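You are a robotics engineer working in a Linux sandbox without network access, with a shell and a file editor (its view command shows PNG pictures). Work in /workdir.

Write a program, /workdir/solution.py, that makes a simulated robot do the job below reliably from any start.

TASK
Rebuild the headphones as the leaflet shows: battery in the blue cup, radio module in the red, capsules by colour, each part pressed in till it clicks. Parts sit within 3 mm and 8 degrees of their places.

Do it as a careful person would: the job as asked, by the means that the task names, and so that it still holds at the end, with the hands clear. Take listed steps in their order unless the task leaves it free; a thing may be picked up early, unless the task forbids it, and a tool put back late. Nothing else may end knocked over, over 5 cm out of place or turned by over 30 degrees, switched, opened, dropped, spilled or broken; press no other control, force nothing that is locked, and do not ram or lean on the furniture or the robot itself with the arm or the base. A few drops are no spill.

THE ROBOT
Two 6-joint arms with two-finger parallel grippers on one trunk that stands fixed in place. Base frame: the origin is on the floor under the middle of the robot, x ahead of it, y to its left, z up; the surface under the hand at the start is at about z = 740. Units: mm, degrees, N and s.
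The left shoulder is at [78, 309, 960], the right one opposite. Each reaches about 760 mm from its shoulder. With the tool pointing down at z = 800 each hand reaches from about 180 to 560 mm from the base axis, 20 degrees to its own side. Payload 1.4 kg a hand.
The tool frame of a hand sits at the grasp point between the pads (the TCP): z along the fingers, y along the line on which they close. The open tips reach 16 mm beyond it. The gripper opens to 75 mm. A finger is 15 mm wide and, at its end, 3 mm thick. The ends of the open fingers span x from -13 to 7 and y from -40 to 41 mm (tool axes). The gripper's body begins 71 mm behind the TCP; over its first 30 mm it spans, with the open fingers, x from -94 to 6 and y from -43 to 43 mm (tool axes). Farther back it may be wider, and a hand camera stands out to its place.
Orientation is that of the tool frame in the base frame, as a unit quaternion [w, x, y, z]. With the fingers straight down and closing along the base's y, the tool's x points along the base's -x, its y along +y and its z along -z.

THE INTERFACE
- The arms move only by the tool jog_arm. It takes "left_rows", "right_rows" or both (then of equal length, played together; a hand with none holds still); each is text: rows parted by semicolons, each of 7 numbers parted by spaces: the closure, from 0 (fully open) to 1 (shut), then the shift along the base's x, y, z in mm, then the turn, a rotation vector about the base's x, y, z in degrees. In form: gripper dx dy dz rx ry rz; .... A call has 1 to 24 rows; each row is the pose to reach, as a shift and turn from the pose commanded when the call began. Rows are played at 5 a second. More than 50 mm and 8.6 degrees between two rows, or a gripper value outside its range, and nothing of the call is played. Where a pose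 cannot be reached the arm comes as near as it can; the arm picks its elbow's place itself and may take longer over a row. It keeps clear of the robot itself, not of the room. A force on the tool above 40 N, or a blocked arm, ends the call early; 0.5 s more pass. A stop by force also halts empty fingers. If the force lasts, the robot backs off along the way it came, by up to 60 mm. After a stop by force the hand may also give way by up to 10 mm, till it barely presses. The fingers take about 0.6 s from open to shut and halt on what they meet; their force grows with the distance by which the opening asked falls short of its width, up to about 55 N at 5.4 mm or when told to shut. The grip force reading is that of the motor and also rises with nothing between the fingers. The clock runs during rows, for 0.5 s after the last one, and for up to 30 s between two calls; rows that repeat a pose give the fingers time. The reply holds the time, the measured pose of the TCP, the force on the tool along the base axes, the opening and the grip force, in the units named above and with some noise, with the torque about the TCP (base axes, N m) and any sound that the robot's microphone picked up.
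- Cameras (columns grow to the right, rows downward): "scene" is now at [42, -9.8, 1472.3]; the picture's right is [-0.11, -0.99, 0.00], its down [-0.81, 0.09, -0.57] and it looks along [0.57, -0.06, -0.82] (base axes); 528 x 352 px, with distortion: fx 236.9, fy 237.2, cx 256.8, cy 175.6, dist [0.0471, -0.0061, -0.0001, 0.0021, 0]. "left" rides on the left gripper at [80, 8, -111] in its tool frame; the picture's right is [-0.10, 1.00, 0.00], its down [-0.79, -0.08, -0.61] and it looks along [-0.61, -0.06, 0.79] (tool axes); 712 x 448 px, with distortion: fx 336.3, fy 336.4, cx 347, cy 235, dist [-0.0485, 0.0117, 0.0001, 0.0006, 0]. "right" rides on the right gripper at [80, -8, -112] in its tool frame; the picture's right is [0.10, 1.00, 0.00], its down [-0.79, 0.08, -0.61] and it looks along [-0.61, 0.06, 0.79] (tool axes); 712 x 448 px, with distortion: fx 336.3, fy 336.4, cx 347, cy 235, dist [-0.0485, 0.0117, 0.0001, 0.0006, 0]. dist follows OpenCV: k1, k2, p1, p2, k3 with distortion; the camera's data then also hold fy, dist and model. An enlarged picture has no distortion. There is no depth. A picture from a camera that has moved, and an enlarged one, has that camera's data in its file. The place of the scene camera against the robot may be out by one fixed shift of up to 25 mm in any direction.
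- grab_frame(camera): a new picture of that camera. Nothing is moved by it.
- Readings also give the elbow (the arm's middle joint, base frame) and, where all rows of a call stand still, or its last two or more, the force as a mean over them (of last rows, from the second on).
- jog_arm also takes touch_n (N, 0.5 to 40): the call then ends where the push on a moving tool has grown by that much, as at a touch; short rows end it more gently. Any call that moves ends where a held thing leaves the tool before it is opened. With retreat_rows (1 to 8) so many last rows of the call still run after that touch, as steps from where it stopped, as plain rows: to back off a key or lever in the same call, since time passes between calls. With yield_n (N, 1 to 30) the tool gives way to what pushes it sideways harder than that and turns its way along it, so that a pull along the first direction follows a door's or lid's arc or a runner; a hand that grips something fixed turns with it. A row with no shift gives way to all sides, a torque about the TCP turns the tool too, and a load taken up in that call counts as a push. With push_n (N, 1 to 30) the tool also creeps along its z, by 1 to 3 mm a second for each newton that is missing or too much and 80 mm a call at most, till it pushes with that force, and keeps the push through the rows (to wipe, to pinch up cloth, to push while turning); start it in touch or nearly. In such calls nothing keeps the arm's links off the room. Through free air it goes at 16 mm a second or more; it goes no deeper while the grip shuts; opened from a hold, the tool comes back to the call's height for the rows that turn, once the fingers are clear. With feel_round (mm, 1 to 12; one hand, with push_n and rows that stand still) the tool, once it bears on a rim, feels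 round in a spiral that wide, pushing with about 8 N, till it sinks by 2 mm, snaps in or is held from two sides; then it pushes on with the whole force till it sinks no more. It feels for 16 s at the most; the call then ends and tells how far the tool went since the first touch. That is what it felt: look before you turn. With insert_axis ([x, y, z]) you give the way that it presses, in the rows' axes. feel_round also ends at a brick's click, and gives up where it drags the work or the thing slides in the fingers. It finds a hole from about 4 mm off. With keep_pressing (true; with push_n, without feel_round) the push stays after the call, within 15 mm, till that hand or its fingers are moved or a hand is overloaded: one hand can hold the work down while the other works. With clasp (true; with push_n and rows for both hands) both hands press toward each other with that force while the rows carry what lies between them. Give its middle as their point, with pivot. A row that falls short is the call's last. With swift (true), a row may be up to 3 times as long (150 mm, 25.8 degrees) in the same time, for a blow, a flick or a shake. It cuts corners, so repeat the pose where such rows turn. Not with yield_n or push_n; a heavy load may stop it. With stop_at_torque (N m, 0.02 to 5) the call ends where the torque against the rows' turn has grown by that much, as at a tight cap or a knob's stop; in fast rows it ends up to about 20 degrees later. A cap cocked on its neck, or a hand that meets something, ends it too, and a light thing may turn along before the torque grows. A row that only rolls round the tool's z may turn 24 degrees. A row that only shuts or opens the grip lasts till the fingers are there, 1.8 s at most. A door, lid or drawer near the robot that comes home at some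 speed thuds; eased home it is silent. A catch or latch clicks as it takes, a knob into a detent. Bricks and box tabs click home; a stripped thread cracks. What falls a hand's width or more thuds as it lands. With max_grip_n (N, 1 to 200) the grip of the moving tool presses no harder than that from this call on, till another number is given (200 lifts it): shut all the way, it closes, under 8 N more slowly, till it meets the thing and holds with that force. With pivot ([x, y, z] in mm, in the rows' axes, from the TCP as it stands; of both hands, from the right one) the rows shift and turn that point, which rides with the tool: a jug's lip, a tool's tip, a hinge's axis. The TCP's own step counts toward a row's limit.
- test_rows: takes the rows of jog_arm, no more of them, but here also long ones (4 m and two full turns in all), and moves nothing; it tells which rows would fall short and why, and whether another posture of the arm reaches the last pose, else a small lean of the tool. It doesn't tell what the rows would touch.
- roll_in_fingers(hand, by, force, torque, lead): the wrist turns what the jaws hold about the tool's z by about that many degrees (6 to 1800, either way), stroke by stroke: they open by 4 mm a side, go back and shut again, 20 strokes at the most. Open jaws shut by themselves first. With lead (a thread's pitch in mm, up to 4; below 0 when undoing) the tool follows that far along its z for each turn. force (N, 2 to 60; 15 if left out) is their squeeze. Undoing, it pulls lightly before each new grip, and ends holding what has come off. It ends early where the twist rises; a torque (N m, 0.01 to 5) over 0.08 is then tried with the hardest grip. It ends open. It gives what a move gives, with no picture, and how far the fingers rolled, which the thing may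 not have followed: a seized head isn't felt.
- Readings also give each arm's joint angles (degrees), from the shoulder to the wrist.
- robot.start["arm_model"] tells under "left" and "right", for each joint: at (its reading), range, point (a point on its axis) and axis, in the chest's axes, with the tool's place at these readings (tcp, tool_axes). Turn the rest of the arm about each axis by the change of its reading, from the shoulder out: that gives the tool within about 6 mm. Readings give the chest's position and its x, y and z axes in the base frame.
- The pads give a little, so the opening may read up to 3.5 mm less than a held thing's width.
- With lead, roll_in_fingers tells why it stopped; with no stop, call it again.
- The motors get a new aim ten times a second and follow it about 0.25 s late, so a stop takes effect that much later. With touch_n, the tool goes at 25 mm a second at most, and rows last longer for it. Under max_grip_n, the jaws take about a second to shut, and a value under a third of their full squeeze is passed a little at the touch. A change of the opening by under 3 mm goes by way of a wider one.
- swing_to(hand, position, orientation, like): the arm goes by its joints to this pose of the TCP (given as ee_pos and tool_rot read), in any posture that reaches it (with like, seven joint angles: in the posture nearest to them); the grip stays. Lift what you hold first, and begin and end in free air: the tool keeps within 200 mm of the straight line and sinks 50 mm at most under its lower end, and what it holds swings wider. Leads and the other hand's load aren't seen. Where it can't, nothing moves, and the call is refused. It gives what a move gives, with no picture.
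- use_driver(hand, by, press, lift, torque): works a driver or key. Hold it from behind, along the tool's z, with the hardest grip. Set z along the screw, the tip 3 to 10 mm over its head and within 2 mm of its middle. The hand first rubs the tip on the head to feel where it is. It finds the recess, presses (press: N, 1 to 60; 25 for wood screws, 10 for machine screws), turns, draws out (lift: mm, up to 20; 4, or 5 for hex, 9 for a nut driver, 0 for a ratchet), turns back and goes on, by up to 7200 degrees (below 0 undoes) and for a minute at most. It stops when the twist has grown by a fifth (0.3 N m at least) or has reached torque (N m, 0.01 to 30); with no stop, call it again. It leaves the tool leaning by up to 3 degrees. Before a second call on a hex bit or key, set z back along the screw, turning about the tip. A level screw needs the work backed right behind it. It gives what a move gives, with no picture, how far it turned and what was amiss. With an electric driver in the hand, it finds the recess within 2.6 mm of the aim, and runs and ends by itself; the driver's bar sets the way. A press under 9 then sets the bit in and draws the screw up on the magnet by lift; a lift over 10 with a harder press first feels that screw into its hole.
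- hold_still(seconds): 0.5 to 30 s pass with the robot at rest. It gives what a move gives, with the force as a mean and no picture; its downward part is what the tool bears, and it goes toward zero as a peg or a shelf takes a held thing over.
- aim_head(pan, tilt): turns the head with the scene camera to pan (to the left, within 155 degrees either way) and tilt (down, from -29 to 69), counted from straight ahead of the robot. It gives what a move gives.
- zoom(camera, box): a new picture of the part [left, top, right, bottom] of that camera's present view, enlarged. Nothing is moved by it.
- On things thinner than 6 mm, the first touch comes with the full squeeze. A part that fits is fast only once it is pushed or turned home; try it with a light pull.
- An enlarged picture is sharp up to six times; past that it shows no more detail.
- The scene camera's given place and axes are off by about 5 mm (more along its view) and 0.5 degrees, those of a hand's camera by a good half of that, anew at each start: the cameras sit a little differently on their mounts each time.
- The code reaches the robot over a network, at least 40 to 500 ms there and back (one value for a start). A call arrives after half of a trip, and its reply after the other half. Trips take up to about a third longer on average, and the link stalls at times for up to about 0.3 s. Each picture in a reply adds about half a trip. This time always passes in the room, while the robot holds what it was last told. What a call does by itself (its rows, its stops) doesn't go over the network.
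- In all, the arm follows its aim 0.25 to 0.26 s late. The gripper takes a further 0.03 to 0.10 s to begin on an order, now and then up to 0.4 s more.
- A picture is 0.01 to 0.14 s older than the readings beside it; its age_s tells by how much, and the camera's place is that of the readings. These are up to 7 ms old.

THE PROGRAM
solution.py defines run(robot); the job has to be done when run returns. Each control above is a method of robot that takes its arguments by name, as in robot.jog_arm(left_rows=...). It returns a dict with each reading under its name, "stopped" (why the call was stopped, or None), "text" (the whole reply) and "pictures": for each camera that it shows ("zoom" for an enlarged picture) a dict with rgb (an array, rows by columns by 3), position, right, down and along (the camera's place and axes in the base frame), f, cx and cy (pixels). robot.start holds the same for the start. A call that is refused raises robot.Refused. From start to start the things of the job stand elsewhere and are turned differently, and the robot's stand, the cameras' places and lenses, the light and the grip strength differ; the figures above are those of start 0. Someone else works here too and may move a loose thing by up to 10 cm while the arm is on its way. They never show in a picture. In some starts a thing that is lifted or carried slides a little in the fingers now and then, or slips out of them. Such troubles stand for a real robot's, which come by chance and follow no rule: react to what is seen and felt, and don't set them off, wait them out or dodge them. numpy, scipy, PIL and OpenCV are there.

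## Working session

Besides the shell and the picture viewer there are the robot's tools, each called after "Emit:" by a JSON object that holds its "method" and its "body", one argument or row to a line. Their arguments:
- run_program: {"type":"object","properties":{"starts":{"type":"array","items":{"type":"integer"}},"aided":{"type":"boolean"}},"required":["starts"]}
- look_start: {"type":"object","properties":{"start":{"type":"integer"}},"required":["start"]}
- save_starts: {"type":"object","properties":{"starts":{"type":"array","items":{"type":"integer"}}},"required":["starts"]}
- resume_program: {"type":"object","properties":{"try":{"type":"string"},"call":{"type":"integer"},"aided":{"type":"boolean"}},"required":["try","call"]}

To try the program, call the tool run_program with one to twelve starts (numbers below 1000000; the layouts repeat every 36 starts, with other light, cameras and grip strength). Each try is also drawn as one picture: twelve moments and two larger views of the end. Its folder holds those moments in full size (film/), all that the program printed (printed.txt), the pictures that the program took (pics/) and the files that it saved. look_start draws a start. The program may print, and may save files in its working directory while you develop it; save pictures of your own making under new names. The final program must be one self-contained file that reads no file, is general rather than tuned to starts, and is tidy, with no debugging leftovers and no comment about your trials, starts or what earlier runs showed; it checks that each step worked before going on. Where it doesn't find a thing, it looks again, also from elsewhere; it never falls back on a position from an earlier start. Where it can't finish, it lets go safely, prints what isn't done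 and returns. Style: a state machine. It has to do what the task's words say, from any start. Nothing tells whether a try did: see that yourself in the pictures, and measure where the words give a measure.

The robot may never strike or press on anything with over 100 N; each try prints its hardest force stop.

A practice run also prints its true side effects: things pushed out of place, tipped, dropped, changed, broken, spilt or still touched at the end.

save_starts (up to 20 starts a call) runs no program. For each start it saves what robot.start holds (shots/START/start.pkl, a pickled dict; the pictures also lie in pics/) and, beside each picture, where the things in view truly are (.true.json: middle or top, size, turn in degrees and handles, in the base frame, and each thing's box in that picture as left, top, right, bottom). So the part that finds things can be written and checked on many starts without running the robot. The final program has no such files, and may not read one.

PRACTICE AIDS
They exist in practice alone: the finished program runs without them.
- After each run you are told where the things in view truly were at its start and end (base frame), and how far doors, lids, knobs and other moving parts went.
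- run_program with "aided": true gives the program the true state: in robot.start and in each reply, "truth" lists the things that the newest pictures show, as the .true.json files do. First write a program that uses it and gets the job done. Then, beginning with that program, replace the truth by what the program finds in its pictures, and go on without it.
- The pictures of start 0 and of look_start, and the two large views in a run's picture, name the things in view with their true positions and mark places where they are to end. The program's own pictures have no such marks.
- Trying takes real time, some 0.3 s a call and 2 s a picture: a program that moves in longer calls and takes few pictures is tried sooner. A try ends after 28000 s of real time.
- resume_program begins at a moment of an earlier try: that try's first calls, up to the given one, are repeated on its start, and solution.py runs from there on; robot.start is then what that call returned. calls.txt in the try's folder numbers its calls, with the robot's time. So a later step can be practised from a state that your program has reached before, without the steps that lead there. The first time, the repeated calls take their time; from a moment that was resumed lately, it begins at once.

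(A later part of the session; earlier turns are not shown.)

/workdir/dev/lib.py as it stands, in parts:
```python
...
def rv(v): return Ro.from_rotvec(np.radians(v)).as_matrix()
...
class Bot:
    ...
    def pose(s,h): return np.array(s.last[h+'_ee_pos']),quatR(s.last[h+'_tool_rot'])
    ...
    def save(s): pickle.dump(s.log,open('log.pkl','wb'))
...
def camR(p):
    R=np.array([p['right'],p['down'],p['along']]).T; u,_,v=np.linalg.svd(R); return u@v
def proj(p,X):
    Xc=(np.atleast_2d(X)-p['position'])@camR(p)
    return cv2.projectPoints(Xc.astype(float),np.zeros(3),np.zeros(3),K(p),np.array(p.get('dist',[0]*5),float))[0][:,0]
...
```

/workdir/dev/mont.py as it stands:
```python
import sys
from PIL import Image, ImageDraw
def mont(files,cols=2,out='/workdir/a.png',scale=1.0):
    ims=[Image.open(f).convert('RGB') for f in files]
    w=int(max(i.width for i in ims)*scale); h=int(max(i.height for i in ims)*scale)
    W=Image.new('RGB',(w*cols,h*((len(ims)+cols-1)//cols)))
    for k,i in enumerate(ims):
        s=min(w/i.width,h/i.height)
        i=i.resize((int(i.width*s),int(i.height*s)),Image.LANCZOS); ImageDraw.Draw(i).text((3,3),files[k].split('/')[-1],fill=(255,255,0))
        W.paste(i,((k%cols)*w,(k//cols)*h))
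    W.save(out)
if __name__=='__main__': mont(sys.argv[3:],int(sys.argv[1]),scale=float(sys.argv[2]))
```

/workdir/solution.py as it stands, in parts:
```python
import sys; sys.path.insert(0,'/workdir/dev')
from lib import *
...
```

Emit:
{"method": "run_program", "body": {
  "starts": [0],
  "aided": true
}}

```text
start 0: the program ran to its end; ended at 44 s after 41 calls; force stops 0; side effects: none; picture: runs/009_start0/film.png
truly, at the start (base frame, mm): bare headphone frame middle [492.0, -20.0, 753.0], turned -84.0 degrees; headphone battery middle [446.0, 140.0, 746.0], turned 76.0 degrees; radio module middle [340.0, -41.0, 746.0], turned 5.0 degrees; baffle ring middle [427.0, 242.0, 748.0], turned 85.0 degrees; blue speaker capsule middle [324.0, 166.0, 748.0], turned 100.0 degrees; ear pad middle [588.0, 228.0, 753.0], turned -101.0 degrees; baffle ring middle [302.0, -152.0, 748.0], turned 174.0 degrees; red speaker capsule middle [304.0, -260.0, 748.0], turned -129.0 degrees; ear pad middle [564.0, -249.0, 753.0], turned -158.0 degrees; headband cushion middle [289.0, 63.0, 753.0], turned 115.0 degrees; wheelhouse roof middle [445.0, -422.0, 751.0], turned -70.0 degrees; blue tape gun middle [464.0, 399.0, 769.0], turned 10.0 degrees; brown carton right bottom flap middle [360.0, 610.0, 744.0], turned to -0.0 degrees (shut 90.0, open 0.0); brown carton back bottom flap middle [356.0, 640.0, 751.0], turned to 0.0 degrees (shut 90.0, open 0.0); wheelhouse middle [430.0, -495.0, 755.0], turned -105.0 degrees; brown carton right wall middle [440.0, 610.0, 744.0], turned to 2.0 degrees (shut 90.0, open 0.0)
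truly, at the end (base frame, mm): bare headphone frame middle [492.0, -20.0, 753.0], turned -84.0 degrees; headphone battery middle [446.0, 140.0, 746.0], turned 76.0 degrees; radio module middle [340.0, -41.0, 746.0], turned 5.0 degrees; baffle ring middle [427.0, 242.0, 748.0], turned 85.0 degrees; blue speaker capsule middle [324.0, 166.0, 748.0], turned 100.0 degrees; ear pad middle [588.0, 228.0, 753.0], turned -101.0 degrees; baffle ring middle [302.0, -152.0, 748.0], turned 174.0 degrees; red speaker capsule middle [304.0, -260.0, 748.0], turned -129.0 degrees; ear pad middle [564.0, -249.0, 753.0], turned -158.0 degrees; headband cushion middle [289.0, 65.0, 753.0], turned 111.0 degrees; wheelhouse roof middle [445.0, -422.0, 751.0], turned -70.0 degrees; headphone leaflet middle [766.0, -40.0, 873.0], turned -88.0 degrees; wheelhouse middle [430.0, -495.0, 755.0], turned -105.0 degrees; deckhouse middle [575.0, -465.0, 755.0], turned -28.0 degrees; blue tape gun middle [464.0, 399.0, 769.0], turned 10.0 degrees; model buoy middle [650.0, -540.0, 759.0], turned -90.0 degrees
truly, parts that move: brown carton right bottom flap turns from 90 (shut) to 0 (open) degrees: -0 at the start, -0 to -0 on the way, -0 at the end; brown carton back bottom flap turns from 90 (shut) to 0 (open) degrees: 0 at the start, 0 to 0 on the way, 0 at the end; brown carton right wall turns from 90 (shut) to 0 (open) degrees: 2 at the start, 2 to 2 on the way, 2 at the end; brown carton back wall turns from 90 (shut) to 0 (open) degrees: 178 at the start, 178 to 178 on the way, 178 at the end; brown carton back top flap turns from 90 (shut) to 0 (open) degrees: 0 at the start, 0 to 0 on the way, 0 at the end
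4  7.0 [290.3  64.2 767.4] [ -0.14   0.27 114.65] F [0.5, 0.5, 0.1] T [0.02, 0.04, -0.02] o 22.8 54.6 [62.4, 53.0, 0.0, 76.9, 50.3, 90.1, -52.3]  
6 pic right None
12 pic left [278, 264, 388, 333]
15 pic left [278, 262, 389, 331]
23 pic right [132, 0, 631, 314]
26 pic right [272, 115, 406, 199]
29 pic right [148, 0, 554, 256]
32 pic right [254, 121, 424, 228]
35 pic right [193, 104, 558, 333]
40 pic left [249, 97, 434, 213]
```

```bash
cd /workdir; d=$(ls -d runs/* | tail -1); echo $d; python3 dev/mont.py 3 0.75 $(ls $d/pics/*zoom.png)
```

```text
runs/009_start0
```

View /workdir/a.png

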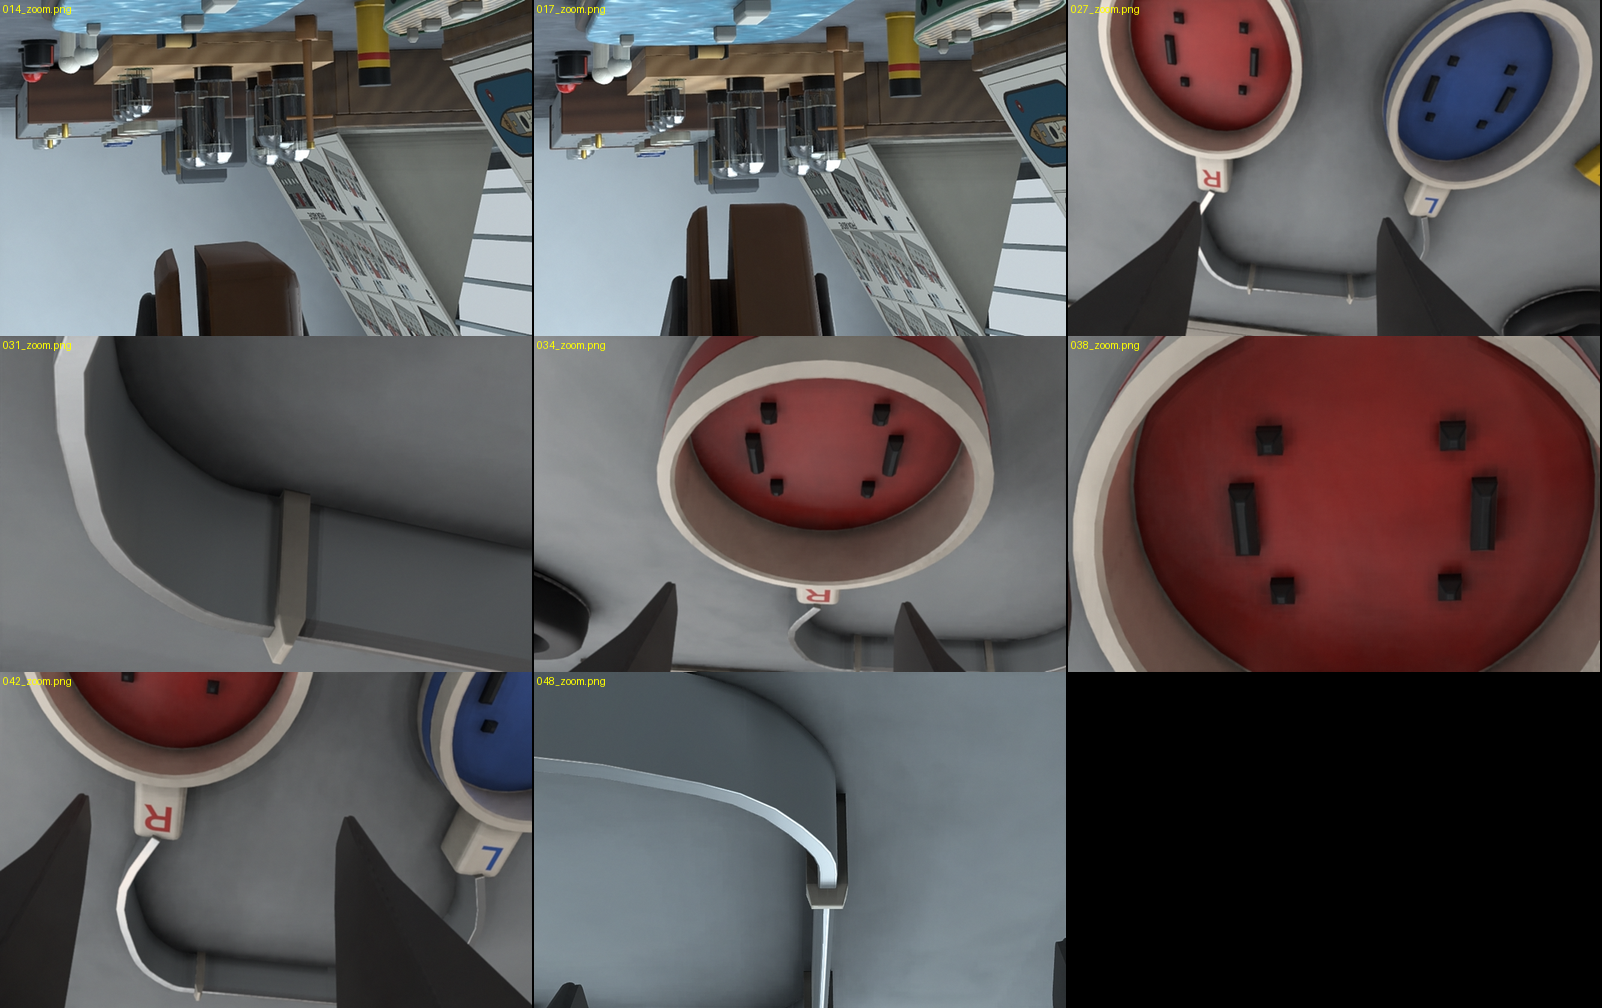

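```bash
cd /workdir; cat > dev/geo.py <<'EOF'
import sys, json, numpy as np, cv2
sys.path.insert(0,'/workdir/dev')
from lib import *
from PIL import Image
from scipy.optimize import least_squares
def load(f):
    p=json.load(open(f.replace('.png','.json'))); p={k:(np.array(v) if isinstance(v,list) else v) for k,v in p.items()}
    p['rgb']=np.array(Image.open(f).convert('RGB')); return p
def circ(c,r,z,n=90,a0=0,a1=360):
    a=np.radians(np.linspace(a0,a1,n,endpoint=False)); N=np.c_[np.cos(a),np.sin(a),0*a]
    return N*r+[c[0],c[1],z], np.c_[-N[:,1],N[:,0],0*a], N
def seg(a,b,N,n=10):
    a=np.array(a,float); b=np.array(b,float); t=(np.arange(n)+.5)/n
    return a+t[:,None]*(b-a), np.tile((b-a)/np.linalg.norm(b-a),(n,1)), np.tile(np.array(N,float),(n,1))
def chan(rgb,k):
    r,g,b=[rgb[...,i].astype(np.float32) for i in range(3)]; s=r+g+b+30
    return {'lum':np.sqrt(s)/10,'dark':-np.sqrt(s)/10,'red':3*(r-(g+b)/2)/s,'blue':3*(b-r)/s,'gold':3*((r+g)/2-b)/s,'green':3*(g-(r+b)/2)/s,'brown':3*(r-b)/s}[k]
def world(pose,P): return P@rv(pose[3:]).T+pose[:3]
def hidden(P,C,solids):
    out=np.zeros(len(P),bool); d=(C-P); d=d[:,:2]/d[:,2:]
    for cx,cy,ri,ro,z0,z1 in solids:
        a=np.maximum(z0-P[:,2],0.3); b=z1-P[:,2]; ok=b>a
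        q=P[:,:2]-[cx,cy]; t=np.clip(-(q*d).sum(1)/(d*d).sum(1),a,np.maximum(a,b))
        r=lambda t:np.linalg.norm(q+d*t[:,None],axis=1)
        out|=ok&(r(t)<ro-0.05)&(np.maximum(r(a),r(b))>ri+0.05)
    return out
def match(p,pose,groups,solids,rng):
    res=[]
    C=rv(pose[3:]).T@(p['position']-pose[:3])
    for (P,T,N),k in groups:
        u=proj(p,world(pose,P)); t=proj(p,world(pose,P+0.1*T))-u; n=np.c_[t[:,1],-t[:,0]]; n/=np.linalg.norm(n,axis=1)[:,None]
        n*=np.sign(((proj(p,world(pose,P+0.1*N))-u)*n).sum(1))[:,None]
        s=np.arange(-rng-2,rng+2.1,.5); q=(u[:,None]+s[None,:,None]*n[:,None]).astype(np.float32)
        im=cv2.GaussianBlur(chan(p['rgb'],k),(0,0),0.8)
        v=cv2.remap(im,q[...,0],q[...,1],cv2.INTER_CUBIC,borderMode=cv2.BORDER_REPLICATE)
        g=(v[:,:-4]-v[:,4:]); s=s[2:-2]; j=np.clip((g*np.exp(-.5*(s/rng)**2)).argmax(1),1,len(s)-2); i=np.arange(len(j))
        a,b,c=g[i,j-1],g[i,j],g[i,j+1]; off=s[j]+.5*np.clip(.5*(a-c)/np.minimum(a-2*b+c,-1e-6),-1,1)
        H,W=im.shape; ok=(b>0.04)&(u[:,0]>3)&(u[:,0]<W-4)&(u[:,1]>3)&(u[:,1]<H-4)&~hidden(P,C,solids)
        res.append((u+off[:,None]*n,n,ok))
    return res
def fit(ps,poses,model,shape,free,rngs=(20,10,6,4,3,3),sig=(50,50,50,10,10,10)):
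    poses=np.array(poses,float); p0=poses.copy(); shape=dict(shape)
    for it,rng in enumerate(rngs):
        fr=free if it>=2 else []
        g,so=model(shape); M=[match(p,x,g,so,rng) for p,x in zip(ps,poses)]
        def f(v):
            sh=dict(shape); sh.update(zip(fr,v[poses.size:])); g,_=model(sh); out=[]
            for p,x,m in zip(ps,v[:poses.size].reshape(-1,6),M):
                U=proj(p,world(x,np.vstack([a[0][0] for a in g]))); q,n,ok=[np.concatenate(z) for z in zip(*m)]
                out.append(((U-q)*n).sum(1)[ok])
            return np.concatenate(out+[((v[:poses.size].reshape(-1,6)-p0)/sig).ravel()])
        r=least_squares(f,np.r_[poses.ravel(),[shape[k] for k in fr]],loss='cauchy',f_scale=rng/6,max_nfev=15)
        poses=r.x[:poses.size].reshape(-1,6); shape.update(zip(fr,r.x[poses.size:]))
    print('median res',np.median(abs(r.fun)),{k:round(float(shape[k]),2) for k in free}); print(poses)
    return poses,shape
def draw(ps,poses,model,shape,out='/workdir/a.png',cols=2):
    g,so=model(shape); ims=[]
    for p,x in zip(ps,poses):
        im=cv2.resize(p['rgb'],(712,448)) if p['rgb'].shape[1]!=712 else p['rgb'].copy(); sx=712/p['rgb'].shape[1]; sy=im.shape[0]/p['rgb'].shape[0]
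        C=rv(x[3:]).T@(p['position']-x[:3])
        for (P,T,N),k in g:
            for u in proj(p,world(x,P))[~hidden(P,C,so)]:
                if abs(u).max()<2000: cv2.circle(im,(int(round((u[0]+.5)*sx-.5)),int(round((u[1]+.5)*sy-.5))),1,(0,255,0),-1)
        ims.append(cv2.resize(im,(712,448)))
    while len(ims)%cols: ims.append(0*ims[0])
    Image.fromarray(np.vstack([np.hstack(ims[i:i+cols]) for i in range(0,len(ims),cols)])).save(out)
def back(p,pose,uv,z):
    d=camR(p)@np.array([(uv[0]-p['cx'])/p['f'],(uv[1]-p['cy'])/p['f'],1]); R=rv(pose[3:]); d=R.T@d; C=R.T@(p['position']-pose[:3])
    return C+d*(z-C[2])/d[2]
EOF
cat > dev/g1.py <<'EOF'
from geo import *
def frame(s):
    g=[];so=[]
    for sx,k in((-1,'blue'),(1,'red')):
        c=(sx*s['d'],0)
        g+=[(circ(c,42,26),'lum'),(circ(c,s['ri'],26),'dark'),(circ(c,s['rf'],s['zf']),k)]
        so+=[(c[0],0,s['ri'],42,0,26)]
    return g,so
fs=['runs/005_start0/pics/011_zoom.png','runs/004_start0/pics/003_zoom.png','runs/009_start0/pics/027_zoom.png','runs/009_start0/pics/034_zoom.png','runs/001_start0/pics/006_zoom.png','runs/009_start0/pics/042_zoom.png']
ps=[load('/workdir/'+f) for f in fs]
sh=dict(d=63,ri=37.5,rf=37,zf=4)
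x0=np.array([492-56*np.cos(np.radians(6)),-20-56*np.sin(np.radians(6)),740,0,0,-84])
poses=[]
for p in ps:
    g,so=frame(sh); best=None
    for dx in range(-14,15,2):
        for dy in range(-14,15,2):
            x=x0+[dx,dy,0,0,0,0]; sc=0
            for cx,k in((-63,'blue'),(63,'red')):
                im=p.setdefault(k,chan(p['rgb'],'lum')); u=proj(p,world(x,circ((cx,0),40,26,40)[0])).astype(np.float32)
                sc+=cv2.remap(im,u[None,:,0],u[None,:,1],1,borderValue=1.8).sum()
            if best is None or sc>best[0]: best=(sc,x)
    poses.append(best[1])
poses,sh=fit(ps,poses,frame,sh,['d','ri','rf','zf'],rngs=(12,8,6,4,3,3,3))
draw(ps,poses,frame,sh); pickle.dump((fs,poses),open('/workdir/dev/g1.pkl','wb'))
EOF
cd dev; python3 g1.py
```

```text
median res 0.2774191242536364 {'d': 62.69, 'ri': 37.61, 'rf': 37.13, 'zf': 4.17}
[[  432.92   -21.56   746.94     2.94    -1.6    -82.09]
 [  433.73   -18.05   748.93     2.34    -0.88   -81.88]
 [  435.78   -18.74   747.29     3.05    -1.23   -81.91]
 [  432.68   -20.1    750.04     2.71    -2.46   -84.54]
 [  443.16   -16.73   751.68     0.29    -0.01   -84.35]
 [  422.32   218.87   802.15 -1634.04 -1281.61   -84.  ]]
```

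View /workdir/a.png

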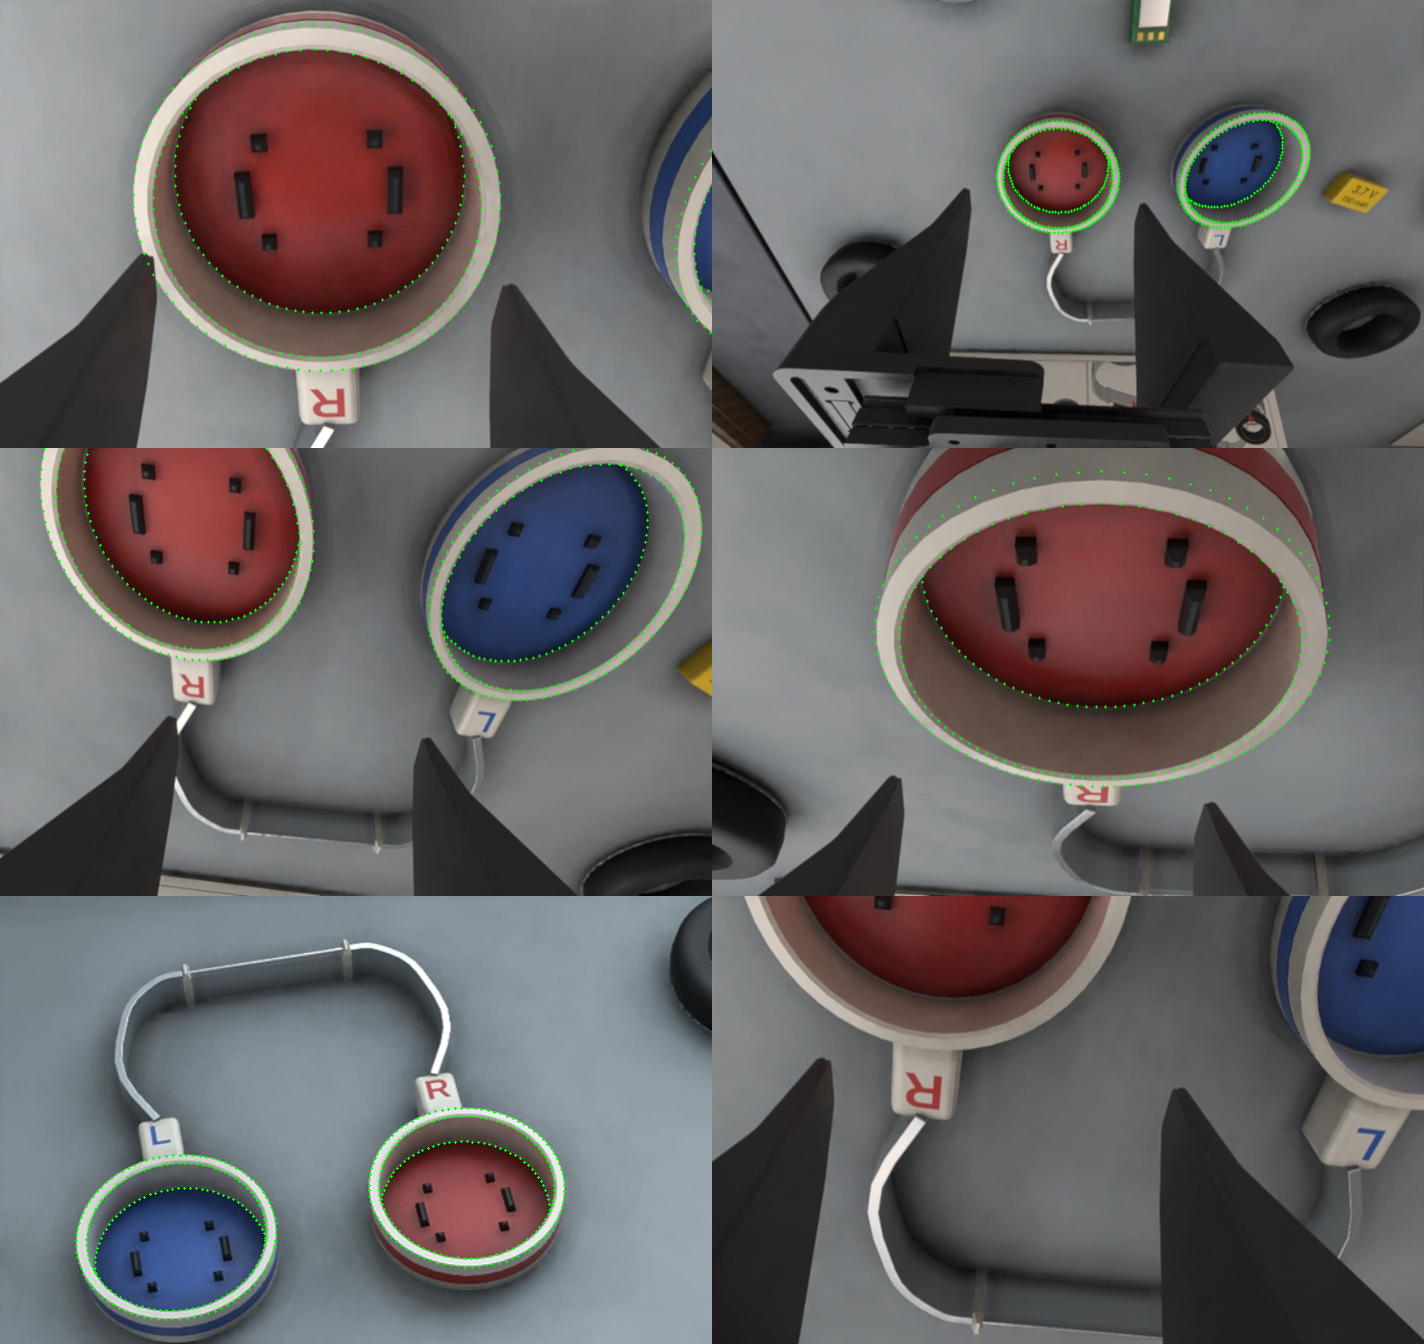

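```bash
cd /workdir/dev; cat > g2.py <<'EOF'
from geo import *
import glob
from scipy.sparse import lil_matrix
def rings(prof,n=48):
    a=np.linspace(0,2*np.pi,n,endpoint=False)
    return np.vstack([np.c_[r*np.cos(a),r*np.sin(a),z+0*a] for r,z in prof])
def rbox(lx,ly,h,r):
    d=[np.array([np.cos(e)*np.cos(a),np.cos(e)*np.sin(a),np.sin(e)]) for e in np.radians([0,30,60,89]) for a in np.radians([0,30,60,90])]
    V=np.array([lx/2-r,ly/2-r,h/2-r])+r*np.array(d)
    return np.vstack([V*[a,b,c] for a in(1,-1) for b in(1,-1) for c in(1,-1)])+[0,0,h/2]
S=dict(d=63,ro=41.5,zr=26,ri=37.5,rf=37,zf=4,w0=30,w1=37,zw=12,rc=25,rh=15.5,zc=16,rfl=42,
 cr=21,cz0=7,cz1=15,cb=1,cg=15.5,pr=46.5,pz0=1,pz1=17,pr2=42,pz2=25,ph=26,pb=26,bl=34,bw=22,bh=13,br=1,rl=34,rw=22,rht=10.5,ul=72,uw=23,uh=27,ur=3)
def models(s):
    M={}
    g=[];so=[]
    for sx,k in((-1,'blue'),(1,'red')):
        c=(sx*s['d'],0)
        g+=[('c',circ(c,s['ro'],s['zr'],60),'lum'),('c',circ(c,s['ri'],s['zr'],60),'dark'),('c',circ(c,s['rf'],s['zf'],60),k)]
        so+=[(c[0],0,s['ri'],s['ro'],0,s['zr'])]
    M['frame']=(g,so)
    o=(0,0)
    M['ring']=([('c',circ(o,s['w1'],s['zw'],60),'lum'),('c',circ(o,s['w0'],s['zw'],60),'dark'),('c',circ(o,s['rh'],s['zc'],40),'dark'),('c',circ(o,s['rc'],s['zc'],40),'lum')],[(0,0,s['rh'],s['rc'],0,s['zc'])])
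    for k in('red','blue'):
        M[k]=([('h',rings([(s['cr'],s['cz0']),(s['cr'],s['cz1']-s['cb']),(s['cr']-s['cb'],s['cz1'])]),k+'2'),('c',circ(o,s['cg'],s['cz1'],40),'-'+k+'2')],[])
    M['pad']=([('h',rings([(s['pr'],s['pz0']),(s['pr'],s['pz1']),(s['pr2'],s['pz2'])]),'dark'),('c',circ(o,s['ph'],26,40),'-lum2'),('c',circ(o,s['pb'],0,40),'lum')],[(0,0,min(s['ph'],s['pb'])-0.01,46,0,26)])
    M['battery']=([('h',rbox(s['bl'],s['bw'],s['bh'],s['br']),'gold')],[])
    M['radio']=([('h',rbox(s['rl'],s['rw'],s['rht'],s['br']),'green')],[])
    M['cushion']=([('h',rbox(s['ul'],s['uw'],s['uh'],s['ur']),'brown')],[])
    return M
def ch(p,k):
    if k not in p:
        rgb=p['rgb'].astype(np.float32); r,g,b=rgb[...,0],rgb[...,1],rgb[...,2]; s=r+g+b+30
        if k[0]=='-': v=-ch(p,k[1:])
        elif k=='red2': v=np.clip(3*(r+b-2*g)/s,-1,1)
        elif k=='blue2': v=np.clip(3*(b-g)/s,-1,1)
        elif k=='lum2': v=np.log(s)/2
        else: v=chan(p['rgb'],k)
        p[k]=cv2.GaussianBlur(v,(0,0),0.7)
    return p[k]
OBJ=[('frame',492-56*np.cos(np.radians(6)),-20-56*np.sin(np.radians(6)),-84),('battery',446,140,76),('radio',340,-41,5),('ring',427,242,0),('ring',302,-152,0),('blue',324,166,0),('red',304,-260,0),('pad',588,228,0),('pad',564,-249,0),('cushion',289,63,115)]
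def pts(p,c,X):  # c: correction of the world as this camera sees it
    o=p['pivot']; return proj(p,(X-o)@rv(c[3:]).T+o+c[:3])
def op(o): return np.array([o[0],o[1],740,0,0,o[2]])
def match2(p,c,name,o,M,rng):
    out=[]; g,so=M[name]; pose=op(o); C=rv(pose[3:]).T@((p['position']-c[:3]-p['pivot'])@rv(c[3:])+p['pivot']-pose[:3])
    H,W=p['rgb'].shape[:2]
    Xc=(pose[:3]-p['position'])@camR(p)
    if Xc[2]<40 or abs(Xc[0]/Xc[2])>1.5 or abs(Xc[1]/Xc[2])>1.2: return out
    F=lambda P:pts(p,c,world(pose,P))
    for gi,(t,D,k) in enumerate(g):
        if t=='h':
            U=F(D); idx=cv2.convexHull(U.astype(np.float32),returnPoints=False)[:,0]; nx=np.roll(idx,-1)
            L=np.linalg.norm(U[nx]-U[idx],axis=1); cs=np.r_[0,np.cumsum(L)]; tt=(np.arange(70)+.5)/70*cs[-1]; j=np.searchsorted(cs,tt)-1; w=((tt-cs[j])/L[j])[:,None]
            i0,i1=idx[j],nx[j]; u=U[i0]*(1-w)+U[i1]*w; tg=U[i1]-U[i0]; n=np.c_[tg[:,1],-tg[:,0]]; n/=np.linalg.norm(n,axis=1)[:,None]; n*=np.sign(((u-U.mean(0))*n).sum(1))[:,None]
            P=D[i0]*(1-w)+D[i1]*w; u=F(P); vis=np.ones(len(u),bool)
        else:
            P,T,N=D; u=F(P); tg=F(P+.1*T)-u; n=np.c_[tg[:,1],-tg[:,0]]; n/=np.linalg.norm(n,axis=1)[:,None]; n*=np.sign(((F(P+.1*N)-u)*n).sum(1))[:,None]
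            i0=i1=np.arange(len(P)); w=np.zeros((len(P),1)); vis=~hidden(P,C,so)
        vis&=(u[:,0]>3)&(u[:,0]<W-4)&(u[:,1]>3)&(u[:,1]<H-4)
        if not vis.any(): continue
        s=np.arange(-rng-2,rng+2.1,.5); q=(u[:,None]+s[None,:,None]*n[:,None]).astype(np.float32)
        v=cv2.remap(ch(p,k),q[...,0],q[...,1],cv2.INTER_CUBIC,borderMode=cv2.BORDER_REPLICATE)
        gr=(v[:,:-4]-v[:,4:]); s=s[2:-2]; j=np.clip((gr*np.exp(-.5*(s/rng)**2)).argmax(1),1,len(s)-2); i=np.arange(len(j))
        a,b,cc=gr[i,j-1],gr[i,j],gr[i,j+1]; off=s[j]+.5*np.clip(.5*(a-cc)/np.minimum(a-2*b+cc,-1e-6),-1,1)
        ok=vis&(b>0.03)
        if 'mask' in p: ok&=p['mask'][np.clip(u[:,1],0,H-1).astype(int),np.clip(u[:,0],0,W-1).astype(int)]==0
        if ok.any(): out.append((gi,i0[ok],i1[ok],w[ok],(u+off[:,None]*n)[ok],n[ok],b[ok],u[ok]))
    return out
def P3(M,name,m):
    t,D,k=M[name][0][m[0]]; D=D if t=='h' else D[0]; return D[m[1]]*(1-m[3])+D[m[2]]*m[3]
if __name__=='__main__':
    groups=[]
    for run in('006','005','004','001'):
        d=glob.glob(f'/workdir/runs/{run}_*')[0]; cur=None
        for f in sorted(glob.glob(d+'/pics/*.png')):
            if '000_' in f or (run=='001' and f[-12:-9] not in('006','007')): continue
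            p=load(f)
            if cur is None or np.linalg.norm(p['position']-cur[0]['position'])>0.3: cur=[]; groups.append(cur)
            cur.append(p)
    full={h:load(f'/workdir/runs/006_start0/pics/000_{h}.png') for h in('left','right')}
    for G in groups:
        for p in G:
            p['pivot']=p['position']+p['along']*(750-p['position'][2])/p['along'][2]*0.6
            if p['position'][2]<1300:
                h='left' if p['right'][2]*0+np.cross(p['along'],[0,0,1])@p['down']>0 else 'right'
                m=np.zeros((448,712),np.uint8)
                cv2.fillPoly(m,[np.array([[245,178],[272,190],[280,340],[415,340],[418,190],[440,180],[610,365],[610,448],[45,448],[45,365]])],1)
                if 'dist' not in p:
                    A=np.array([[p['f']/336.3,0,p['cx']-347*p['f']/336.3],[0,p['f']/336.3,p['cy']-235*p['f']/336.3]]); m=cv2.warpAffine(m,A,p['rgb'].shape[1::-1])
                p['mask']=m
    print(len(groups))
    objs=np.array([o[1:] for o in OBJ],float); o0=objs.copy(); M=models(S)
    cs=np.zeros((len(groups),6))
    for gi,G in enumerate(groups):
        p=G[0] if p['position'][2]<1300 or True else G[-1]; best=None
        ms=[(name,o,m) for (name,*_),o in zip(OBJ,objs) for m in match2(p,cs[gi],name,o,M,2)]
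        X=np.vstack([world(op(o),P3(M,name,m)) for name,o,m in ms]); keys=np.concatenate([[M[name][0][m[0]][2]]*len(m[1]) for name,o,m in ms]); N=np.vstack([m[5] for _,_,m in ms])
        def score(c):
            u=pts(p,c,X).astype(np.float32); sc=0
            for k in set(keys):
                i=keys==k; a=(u[i]-2.5*N[i]).astype(np.float32); b=(u[i]+2.5*N[i]).astype(np.float32)
                sc+=np.clip(cv2.remap(ch(p,k),a[None,:,0],a[None,:,1],1)-cv2.remap(ch(p,k),b[None,:,0],b[None,:,1],1),-.3,.3).sum()
            return sc
        rot=[2.8,-1.3,1.8] if p['position'][2]<1300 and p['position'][1]<0 else [0,0,0]
        cand=[np.array([dx,dy,dz,*rot]) for dx in range(-14,15,2) for dy in range(-14,15,2) for dz in (-4,2,8)]
        cs[gi]=max(cand,key=score)
    sh=dict(S)
    for it,rng in enumerate((12,8,6,4,4,3,3,2.5)):
        M=models(sh); free=[k for k in S if k not in('rfl',)] if it>=3 else []
        MM=[[(p,oi,m) for p in G for oi,(name,*_) in enumerate(OBJ) for m in match2(p,cs[gi],name,objs[oi],M,rng*(1 if 'dist' in p else 1.6))] for gi,G in enumerate(groups)]
        def resid(gi,c,objs,M):
            return np.concatenate([((pts(p,c,world(op(objs[oi]),P3(M,OBJ[oi][0],m)))-m[4])*m[5]).sum(1)*(1 if 'dist' in p else .7) for p,oi,m in MM[gi]])
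        for inner in range(3):
            M=models(sh); nv=cs.size+objs.size+len(free); Hh=np.zeros((nv,nv)); gg=np.zeros(nv); allr=[]
            Ms=[models({**sh,k:sh[k]+.02}) for k in free]
            for gi in range(len(groups)):
                r=resid(gi,cs[gi],objs,M); J=np.zeros((len(r),nv)); allr.append(r)
                for k in range(6): J[:,gi*6+k]=(resid(gi,cs[gi]+np.eye(6)[k]*.02,objs,M)-r)/.02
                if it>=2:
                    oidx=np.concatenate([[oi]*len(m[1]) for p,oi,m in MM[gi]])
                    for k in range(3): J[np.arange(len(r)),cs.size+oidx*3+k]=(resid(gi,cs[gi],objs+np.eye(3)[k]*.02,M)-r)/.02
                for k,Mk in enumerate(Ms): J[:,cs.size+objs.size+k]=(resid(gi,cs[gi],objs,Mk)-r)/.02
                w=1/(1+(r/(rng/5))**2)/9; Hh+=J.T@(J*w[:,None]); gg+=J.T@(w*r)
            x=np.r_[cs.ravel(),(objs-o0).ravel(),[sh[k]-S[k] for k in free]]; sg=np.r_[np.tile([15,15,15,4,4,4],len(cs)),np.tile([.3,.3,.3],len(objs)),[{'bl':.3,'bw':.3,'bh':.3,'zc':.3,'zr':.3,'uh':.3,'ul':.3}.get(k,1.5) for k in free]]
            Hh+=np.diag(1/sg**2); dx=-np.linalg.solve(Hh,gg+x/sg**2)
            cs+=dx[:cs.size].reshape(-1,6); objs+=dx[cs.size:cs.size+objs.size].reshape(-1,3)
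            for k,v in zip(free,dx[cs.size+objs.size:]): sh[k]+=v
        print(it,np.array([np.median(abs(r)) for r in allr]))
    sd=np.sqrt(np.diag(np.linalg.inv(Hh)))[-len(free):]
    print(', '.join(f'{k}={sh[k]:.2f}({s:.2f})' for k,s in zip(free,sd))); print(objs-o0); print(cs)
    for G in groups:
        for p in G:
            for k in list(p):
                if k not in('position','right','down','along','f','cx','cy','fy','dist','rgb','pivot','mask'): del p[k]
    pickle.dump((groups,cs,objs,sh),open('g2.pkl','wb'))
EOF
time python3 g2.py
```

```text
18
0 [0.83 4.42 1.02 0.65 0.96 1.22 2.07 2.4  4.56 5.38 6.34 5.3  3.8  4.87 2.03 0.55 0.72 0.52]
1 [0.73 2.92 0.71 0.48 0.82 0.76 2.89 0.8  3.09 3.8  4.45 3.73 2.64 3.18 0.97 0.56 0.71 0.47]
2 [0.64 1.9  0.59 0.46 0.72 0.71 1.04 0.76 2.48 3.13 3.27 2.59 2.24 2.22 0.77 0.48 0.56 0.4 ]
3 [0.32 0.68 0.27 0.29 0.5  0.42 0.61 0.35 1.63 2.74 2.46 1.9  1.88 1.74 0.44 0.29 0.31 0.24]
4 [0.29 0.42 0.24 0.25 0.41 0.33 0.49 0.31 1.6  2.51 2.65 1.86 1.73 1.64 0.43 0.26 0.31 0.2 ]
5 [0.27 0.37 0.23 0.26 0.41 0.3  0.46 0.28 1.29 1.98 2.05 1.57 1.43 1.43 0.39 0.23 0.29 0.18]
6 [0.25 0.34 0.22 0.26 0.43 0.3  0.32 0.26 1.21 1.47 2.07 1.51 1.36 1.3  0.4  0.22 0.28 0.17]
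7 [0.24 0.3  0.22 0.27 0.42 0.27 0.32 0.26 1.13 1.2  1.8  1.25 1.19 1.26 0.4  0.24 0.27 0.17]
d=63.00(0.11), ro=42.12(0.08), zr=25.81(0.19), ri=37.83(0.08), rf=37.26(0.17), zf=3.82(0.35), w0=29.95(0.09), w1=37.11(0.10), zw=13.49(0.22), rc=24.37(0.11), rh=16.43(0.11), zc=15.85(0.21), cr=20.82(0.14), cz0=8.21(0.58), cz1=17.15(0.45), cb=0.60(0.50), cg=15.59(0.11), pr=45.75(0.26), pz0=4.94(0.31), pz1=18.80(0.82), pr2=42.68(0.56), pz2=24.36(0.46), ph=29.06(0.25), pb=27.22(0.42), bl=33.94(0.20), bw=22.04(0.19), bh=13.03(0.25), br=1.88(0.28), rl=34.12(0.26), rw=21.95(0.14), rht=10.70(0.35), ul=71.96(0.29), uw=22.67(0.31), uh=27.05(0.29), ur=2.86(0.58)
[[-0.18 -0.08 -0.2 ]
 [-0.08  0.07  0.08]
 [-0.02 -0.07  0.1 ]
 [ 0.09  0.09  0.  ]
 [ 0.13  0.05  0.  ]
 [ 0.05  0.06 -0.  ]
 [ 0.2   0.05  0.  ]
 [-0.    0.02 -0.  ]
 [-0.09 -0.13 -0.  ]
 [-0.11 -0.05 -0.09]]
[[ -3.77   4.58   7.04   1.68  -2.16   2.11]
 [ -7.93  10.66  11.91   1.3   -2.04   1.86]
 [ -3.47   4.37   5.62   1.02  -2.26   2.5 ]
 [ -2.28  -0.15   5.05  -0.08  -2.48   2.46]
 [  0.84  -2.12   8.69  -0.68  -1.75  -0.18]
 [ -3.88   0.23  15.05  -1.2   -3.49   0.07]
 [ -4.75   5.43  13.61   1.06  -3.06   0.54]
 [  4.53  -5.93  -0.65  -3.04  -1.91  -0.94]
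 [ 11.52  -8.72   2.34  -0.46  -2.92   0.48]
 [  0.32 -12.93   1.37   1.23  -1.98  -0.51]
 [ -2.2    1.91   1.34  -2.48  -2.14  -1.66]
 [ -5.88  -6.01   1.65   1.31  -1.8    0.71]
 [  4.81 -16.99   0.86  -1.72  -0.82  -0.92]
 [-12.2   11.97   8.84  -2.5    0.12  -0.22]
 [ -4.33   3.58   6.25   1.06  -2.48   2.17]
 [ -3.74   6.59   7.07   1.14  -2.56   2.37]
 [ -1.53   3.78   7.22   1.39  -2.38   2.15]
 [  9.36   7.85   8.29   0.28  -0.01  -0.05]]
real	0m19.899s
user	0m33.551s
sys	0m0.675s
```

```bash
cd /workdir/dev; python3 - <<'EOF'
s=open('g2.py').read()
s=s.replace("""        rot=[2.8,-1.3,1.8] if p['position'][2]<1300 and p['position'][1]<0 else [0,0,0]
        cand=[np.array([dx,dy,dz,*rot]) for dx in range(-14,15,2) for dy in range(-14,15,2) for dz in (-4,2,8)]
        cs[gi]=max(cand,key=score)""","""        rot=[1,-2.3,1.8] if p['position'][2]<1300 and p['position'][1]<0 else [0,0,0]
        cand=[np.array([dx,dy,dz,*rot]) for dx in range(-20,21,3) for dy in range(-20,21,3) for dz in (-4,4,12)]
        cand.sort(key=score); rs=np.random.default_rng(0); pop=cand[-12:]
        if 7<gi<14:
            pop=[c+rs.normal(size=6)*[4,4,4,2.5,2.5,2.5] for c in pop for _ in range(60)]
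            for sc in (1,.8,.6,.5,.4,.3,.2,.1):
                pop=sorted(pop,key=score)[-20:]; pop=pop+[c+sc*rs.normal(size=6)*[3,3,3,1.5,1.5,1.5] for c in pop for _ in range(20)]
        cs[gi]=max(pop,key=score)""").replace("(12,8,6,4,4,3,3,2.5)","(8,8,6,4,4,3,3,2.5)")
open('g2.py','w').write(s)
EOF
time python3 g2.py | tail -31
cat > g3.py <<'EOF'
from g2 import *
groups,cs,objs,sh=pickle.load(open('g2.pkl','rb')); M=models(sh); ims=[]
for gi in map(int,sys.argv[1:]):
    p=groups[gi][-1]; im=p['rgb'].copy()
    for (name,*_),o in zip(OBJ,objs):
        for m in match2(p,cs[gi],name,o,M,4):
            for u,q in zip(m[7],m[4]): cv2.circle(im,tuple(np.round(u).astype(int)),1,(0,255,0),-1); im[int(np.clip(round(q[1]),0,im.shape[0]-1)),int(np.clip(round(q[0]),0,im.shape[1]-1))]=(255,0,255)
    ims.append(cv2.resize(im,(712,448)))
Image.fromarray(np.vstack([np.hstack(ims[i:i+2]) for i in range(0,len(ims),2)])).save('/workdir/a.png')
EOF
python3 g3.py 2 3 4 5 11 13
```

```text
6 [0.25 0.34 0.22 0.27 0.4  0.3  0.33 0.28 0.86 0.29 1.96 0.28 1.39 1.69 0.4  0.22 0.3  0.15]
7 [0.25 0.31 0.22 0.26 0.44 0.28 0.29 0.25 0.82 0.3  1.64 0.27 1.18 1.56 0.4  0.24 0.29 0.16]
d=62.99(0.10), ro=42.13(0.08), zr=25.78(0.18), ri=37.84(0.08), rf=37.23(0.16), zf=3.87(0.34), w0=29.89(0.08), w1=37.05(0.09), zw=13.54(0.21), rc=24.31(0.10), rh=16.42(0.11), zc=15.81(0.20), cr=20.87(0.11), cz0=8.23(0.50), cz1=16.91(0.42), cb=0.70(0.45), cg=15.58(0.09), pr=45.78(0.25), pz0=4.93(0.30), pz1=18.90(0.80), pr2=42.77(0.54), pz2=24.37(0.43), ph=29.15(0.24), pb=27.27(0.42), bl=33.99(0.19), bw=22.03(0.20), bh=12.99(0.23), br=2.00(0.26), rl=34.15(0.25), rw=21.95(0.14), rht=10.77(0.33), ul=71.93(0.26), uw=22.62(0.28), uh=27.03(0.26), ur=4.64(0.44)
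[[-0.23 -0.16 -0.19]
 [-0.06  0.07  0.05]
 [-0.1  -0.2   0.1 ]
 [ 0.13  0.13  0.  ]
 [ 0.1   0.02 -0.  ]
 [-0.05 -0.11 -0.  ]
 [ 0.22  0.09  0.  ]
 [-0.02  0.06 -0.  ]
 [-0.09 -0.13 -0.  ]
 [ 0.1   0.23  0.07]]
[[ -3.68   4.73   7.08   1.66  -2.14   2.1 ]
 [ -7.92  10.78  11.96   1.3   -2.01   1.82]
 [ -3.46   4.4    5.87   1.    -2.22   2.49]
 [ -2.27  -0.18   5.14  -0.08  -2.48   2.47]
 [  0.88  -2.16   8.49  -0.66  -1.79  -0.22]
 [ -3.73   0.18  14.92  -1.23  -3.48  -0.01]
 [ -4.67   5.6   13.53   1.05  -3.04   0.52]
 [  4.57  -5.95  -0.74  -3.04  -1.92  -0.94]
 [  2.83  -1.98  11.14  -2.1   -1.44  -2.08]
 [  1.92  -8.31  -1.89  -3.37  -1.84  -1.1 ]
 [  1.06  -1.74   2.67  -0.47   1.98  -1.2 ]
 [ -0.61 -11.09   0.4   -4.06  -0.77  -1.12]
 [  2.2  -16.51   2.7   -2.04  -0.73  -1.38]
 [ -7.27   4.69   9.4   -1.71   2.43   0.5 ]
 [ -4.26   3.65   6.26   1.05  -2.46   2.17]
 [ -3.63   6.66   7.11   1.13  -2.52   2.37]
 [ -1.41   3.87   7.23   1.39  -2.34   2.15]
 [  9.66   8.29   8.61   0.22   0.07  -0.09]]
real	0m28.331s
user	0m43.112s
sys	0m0.635s
```

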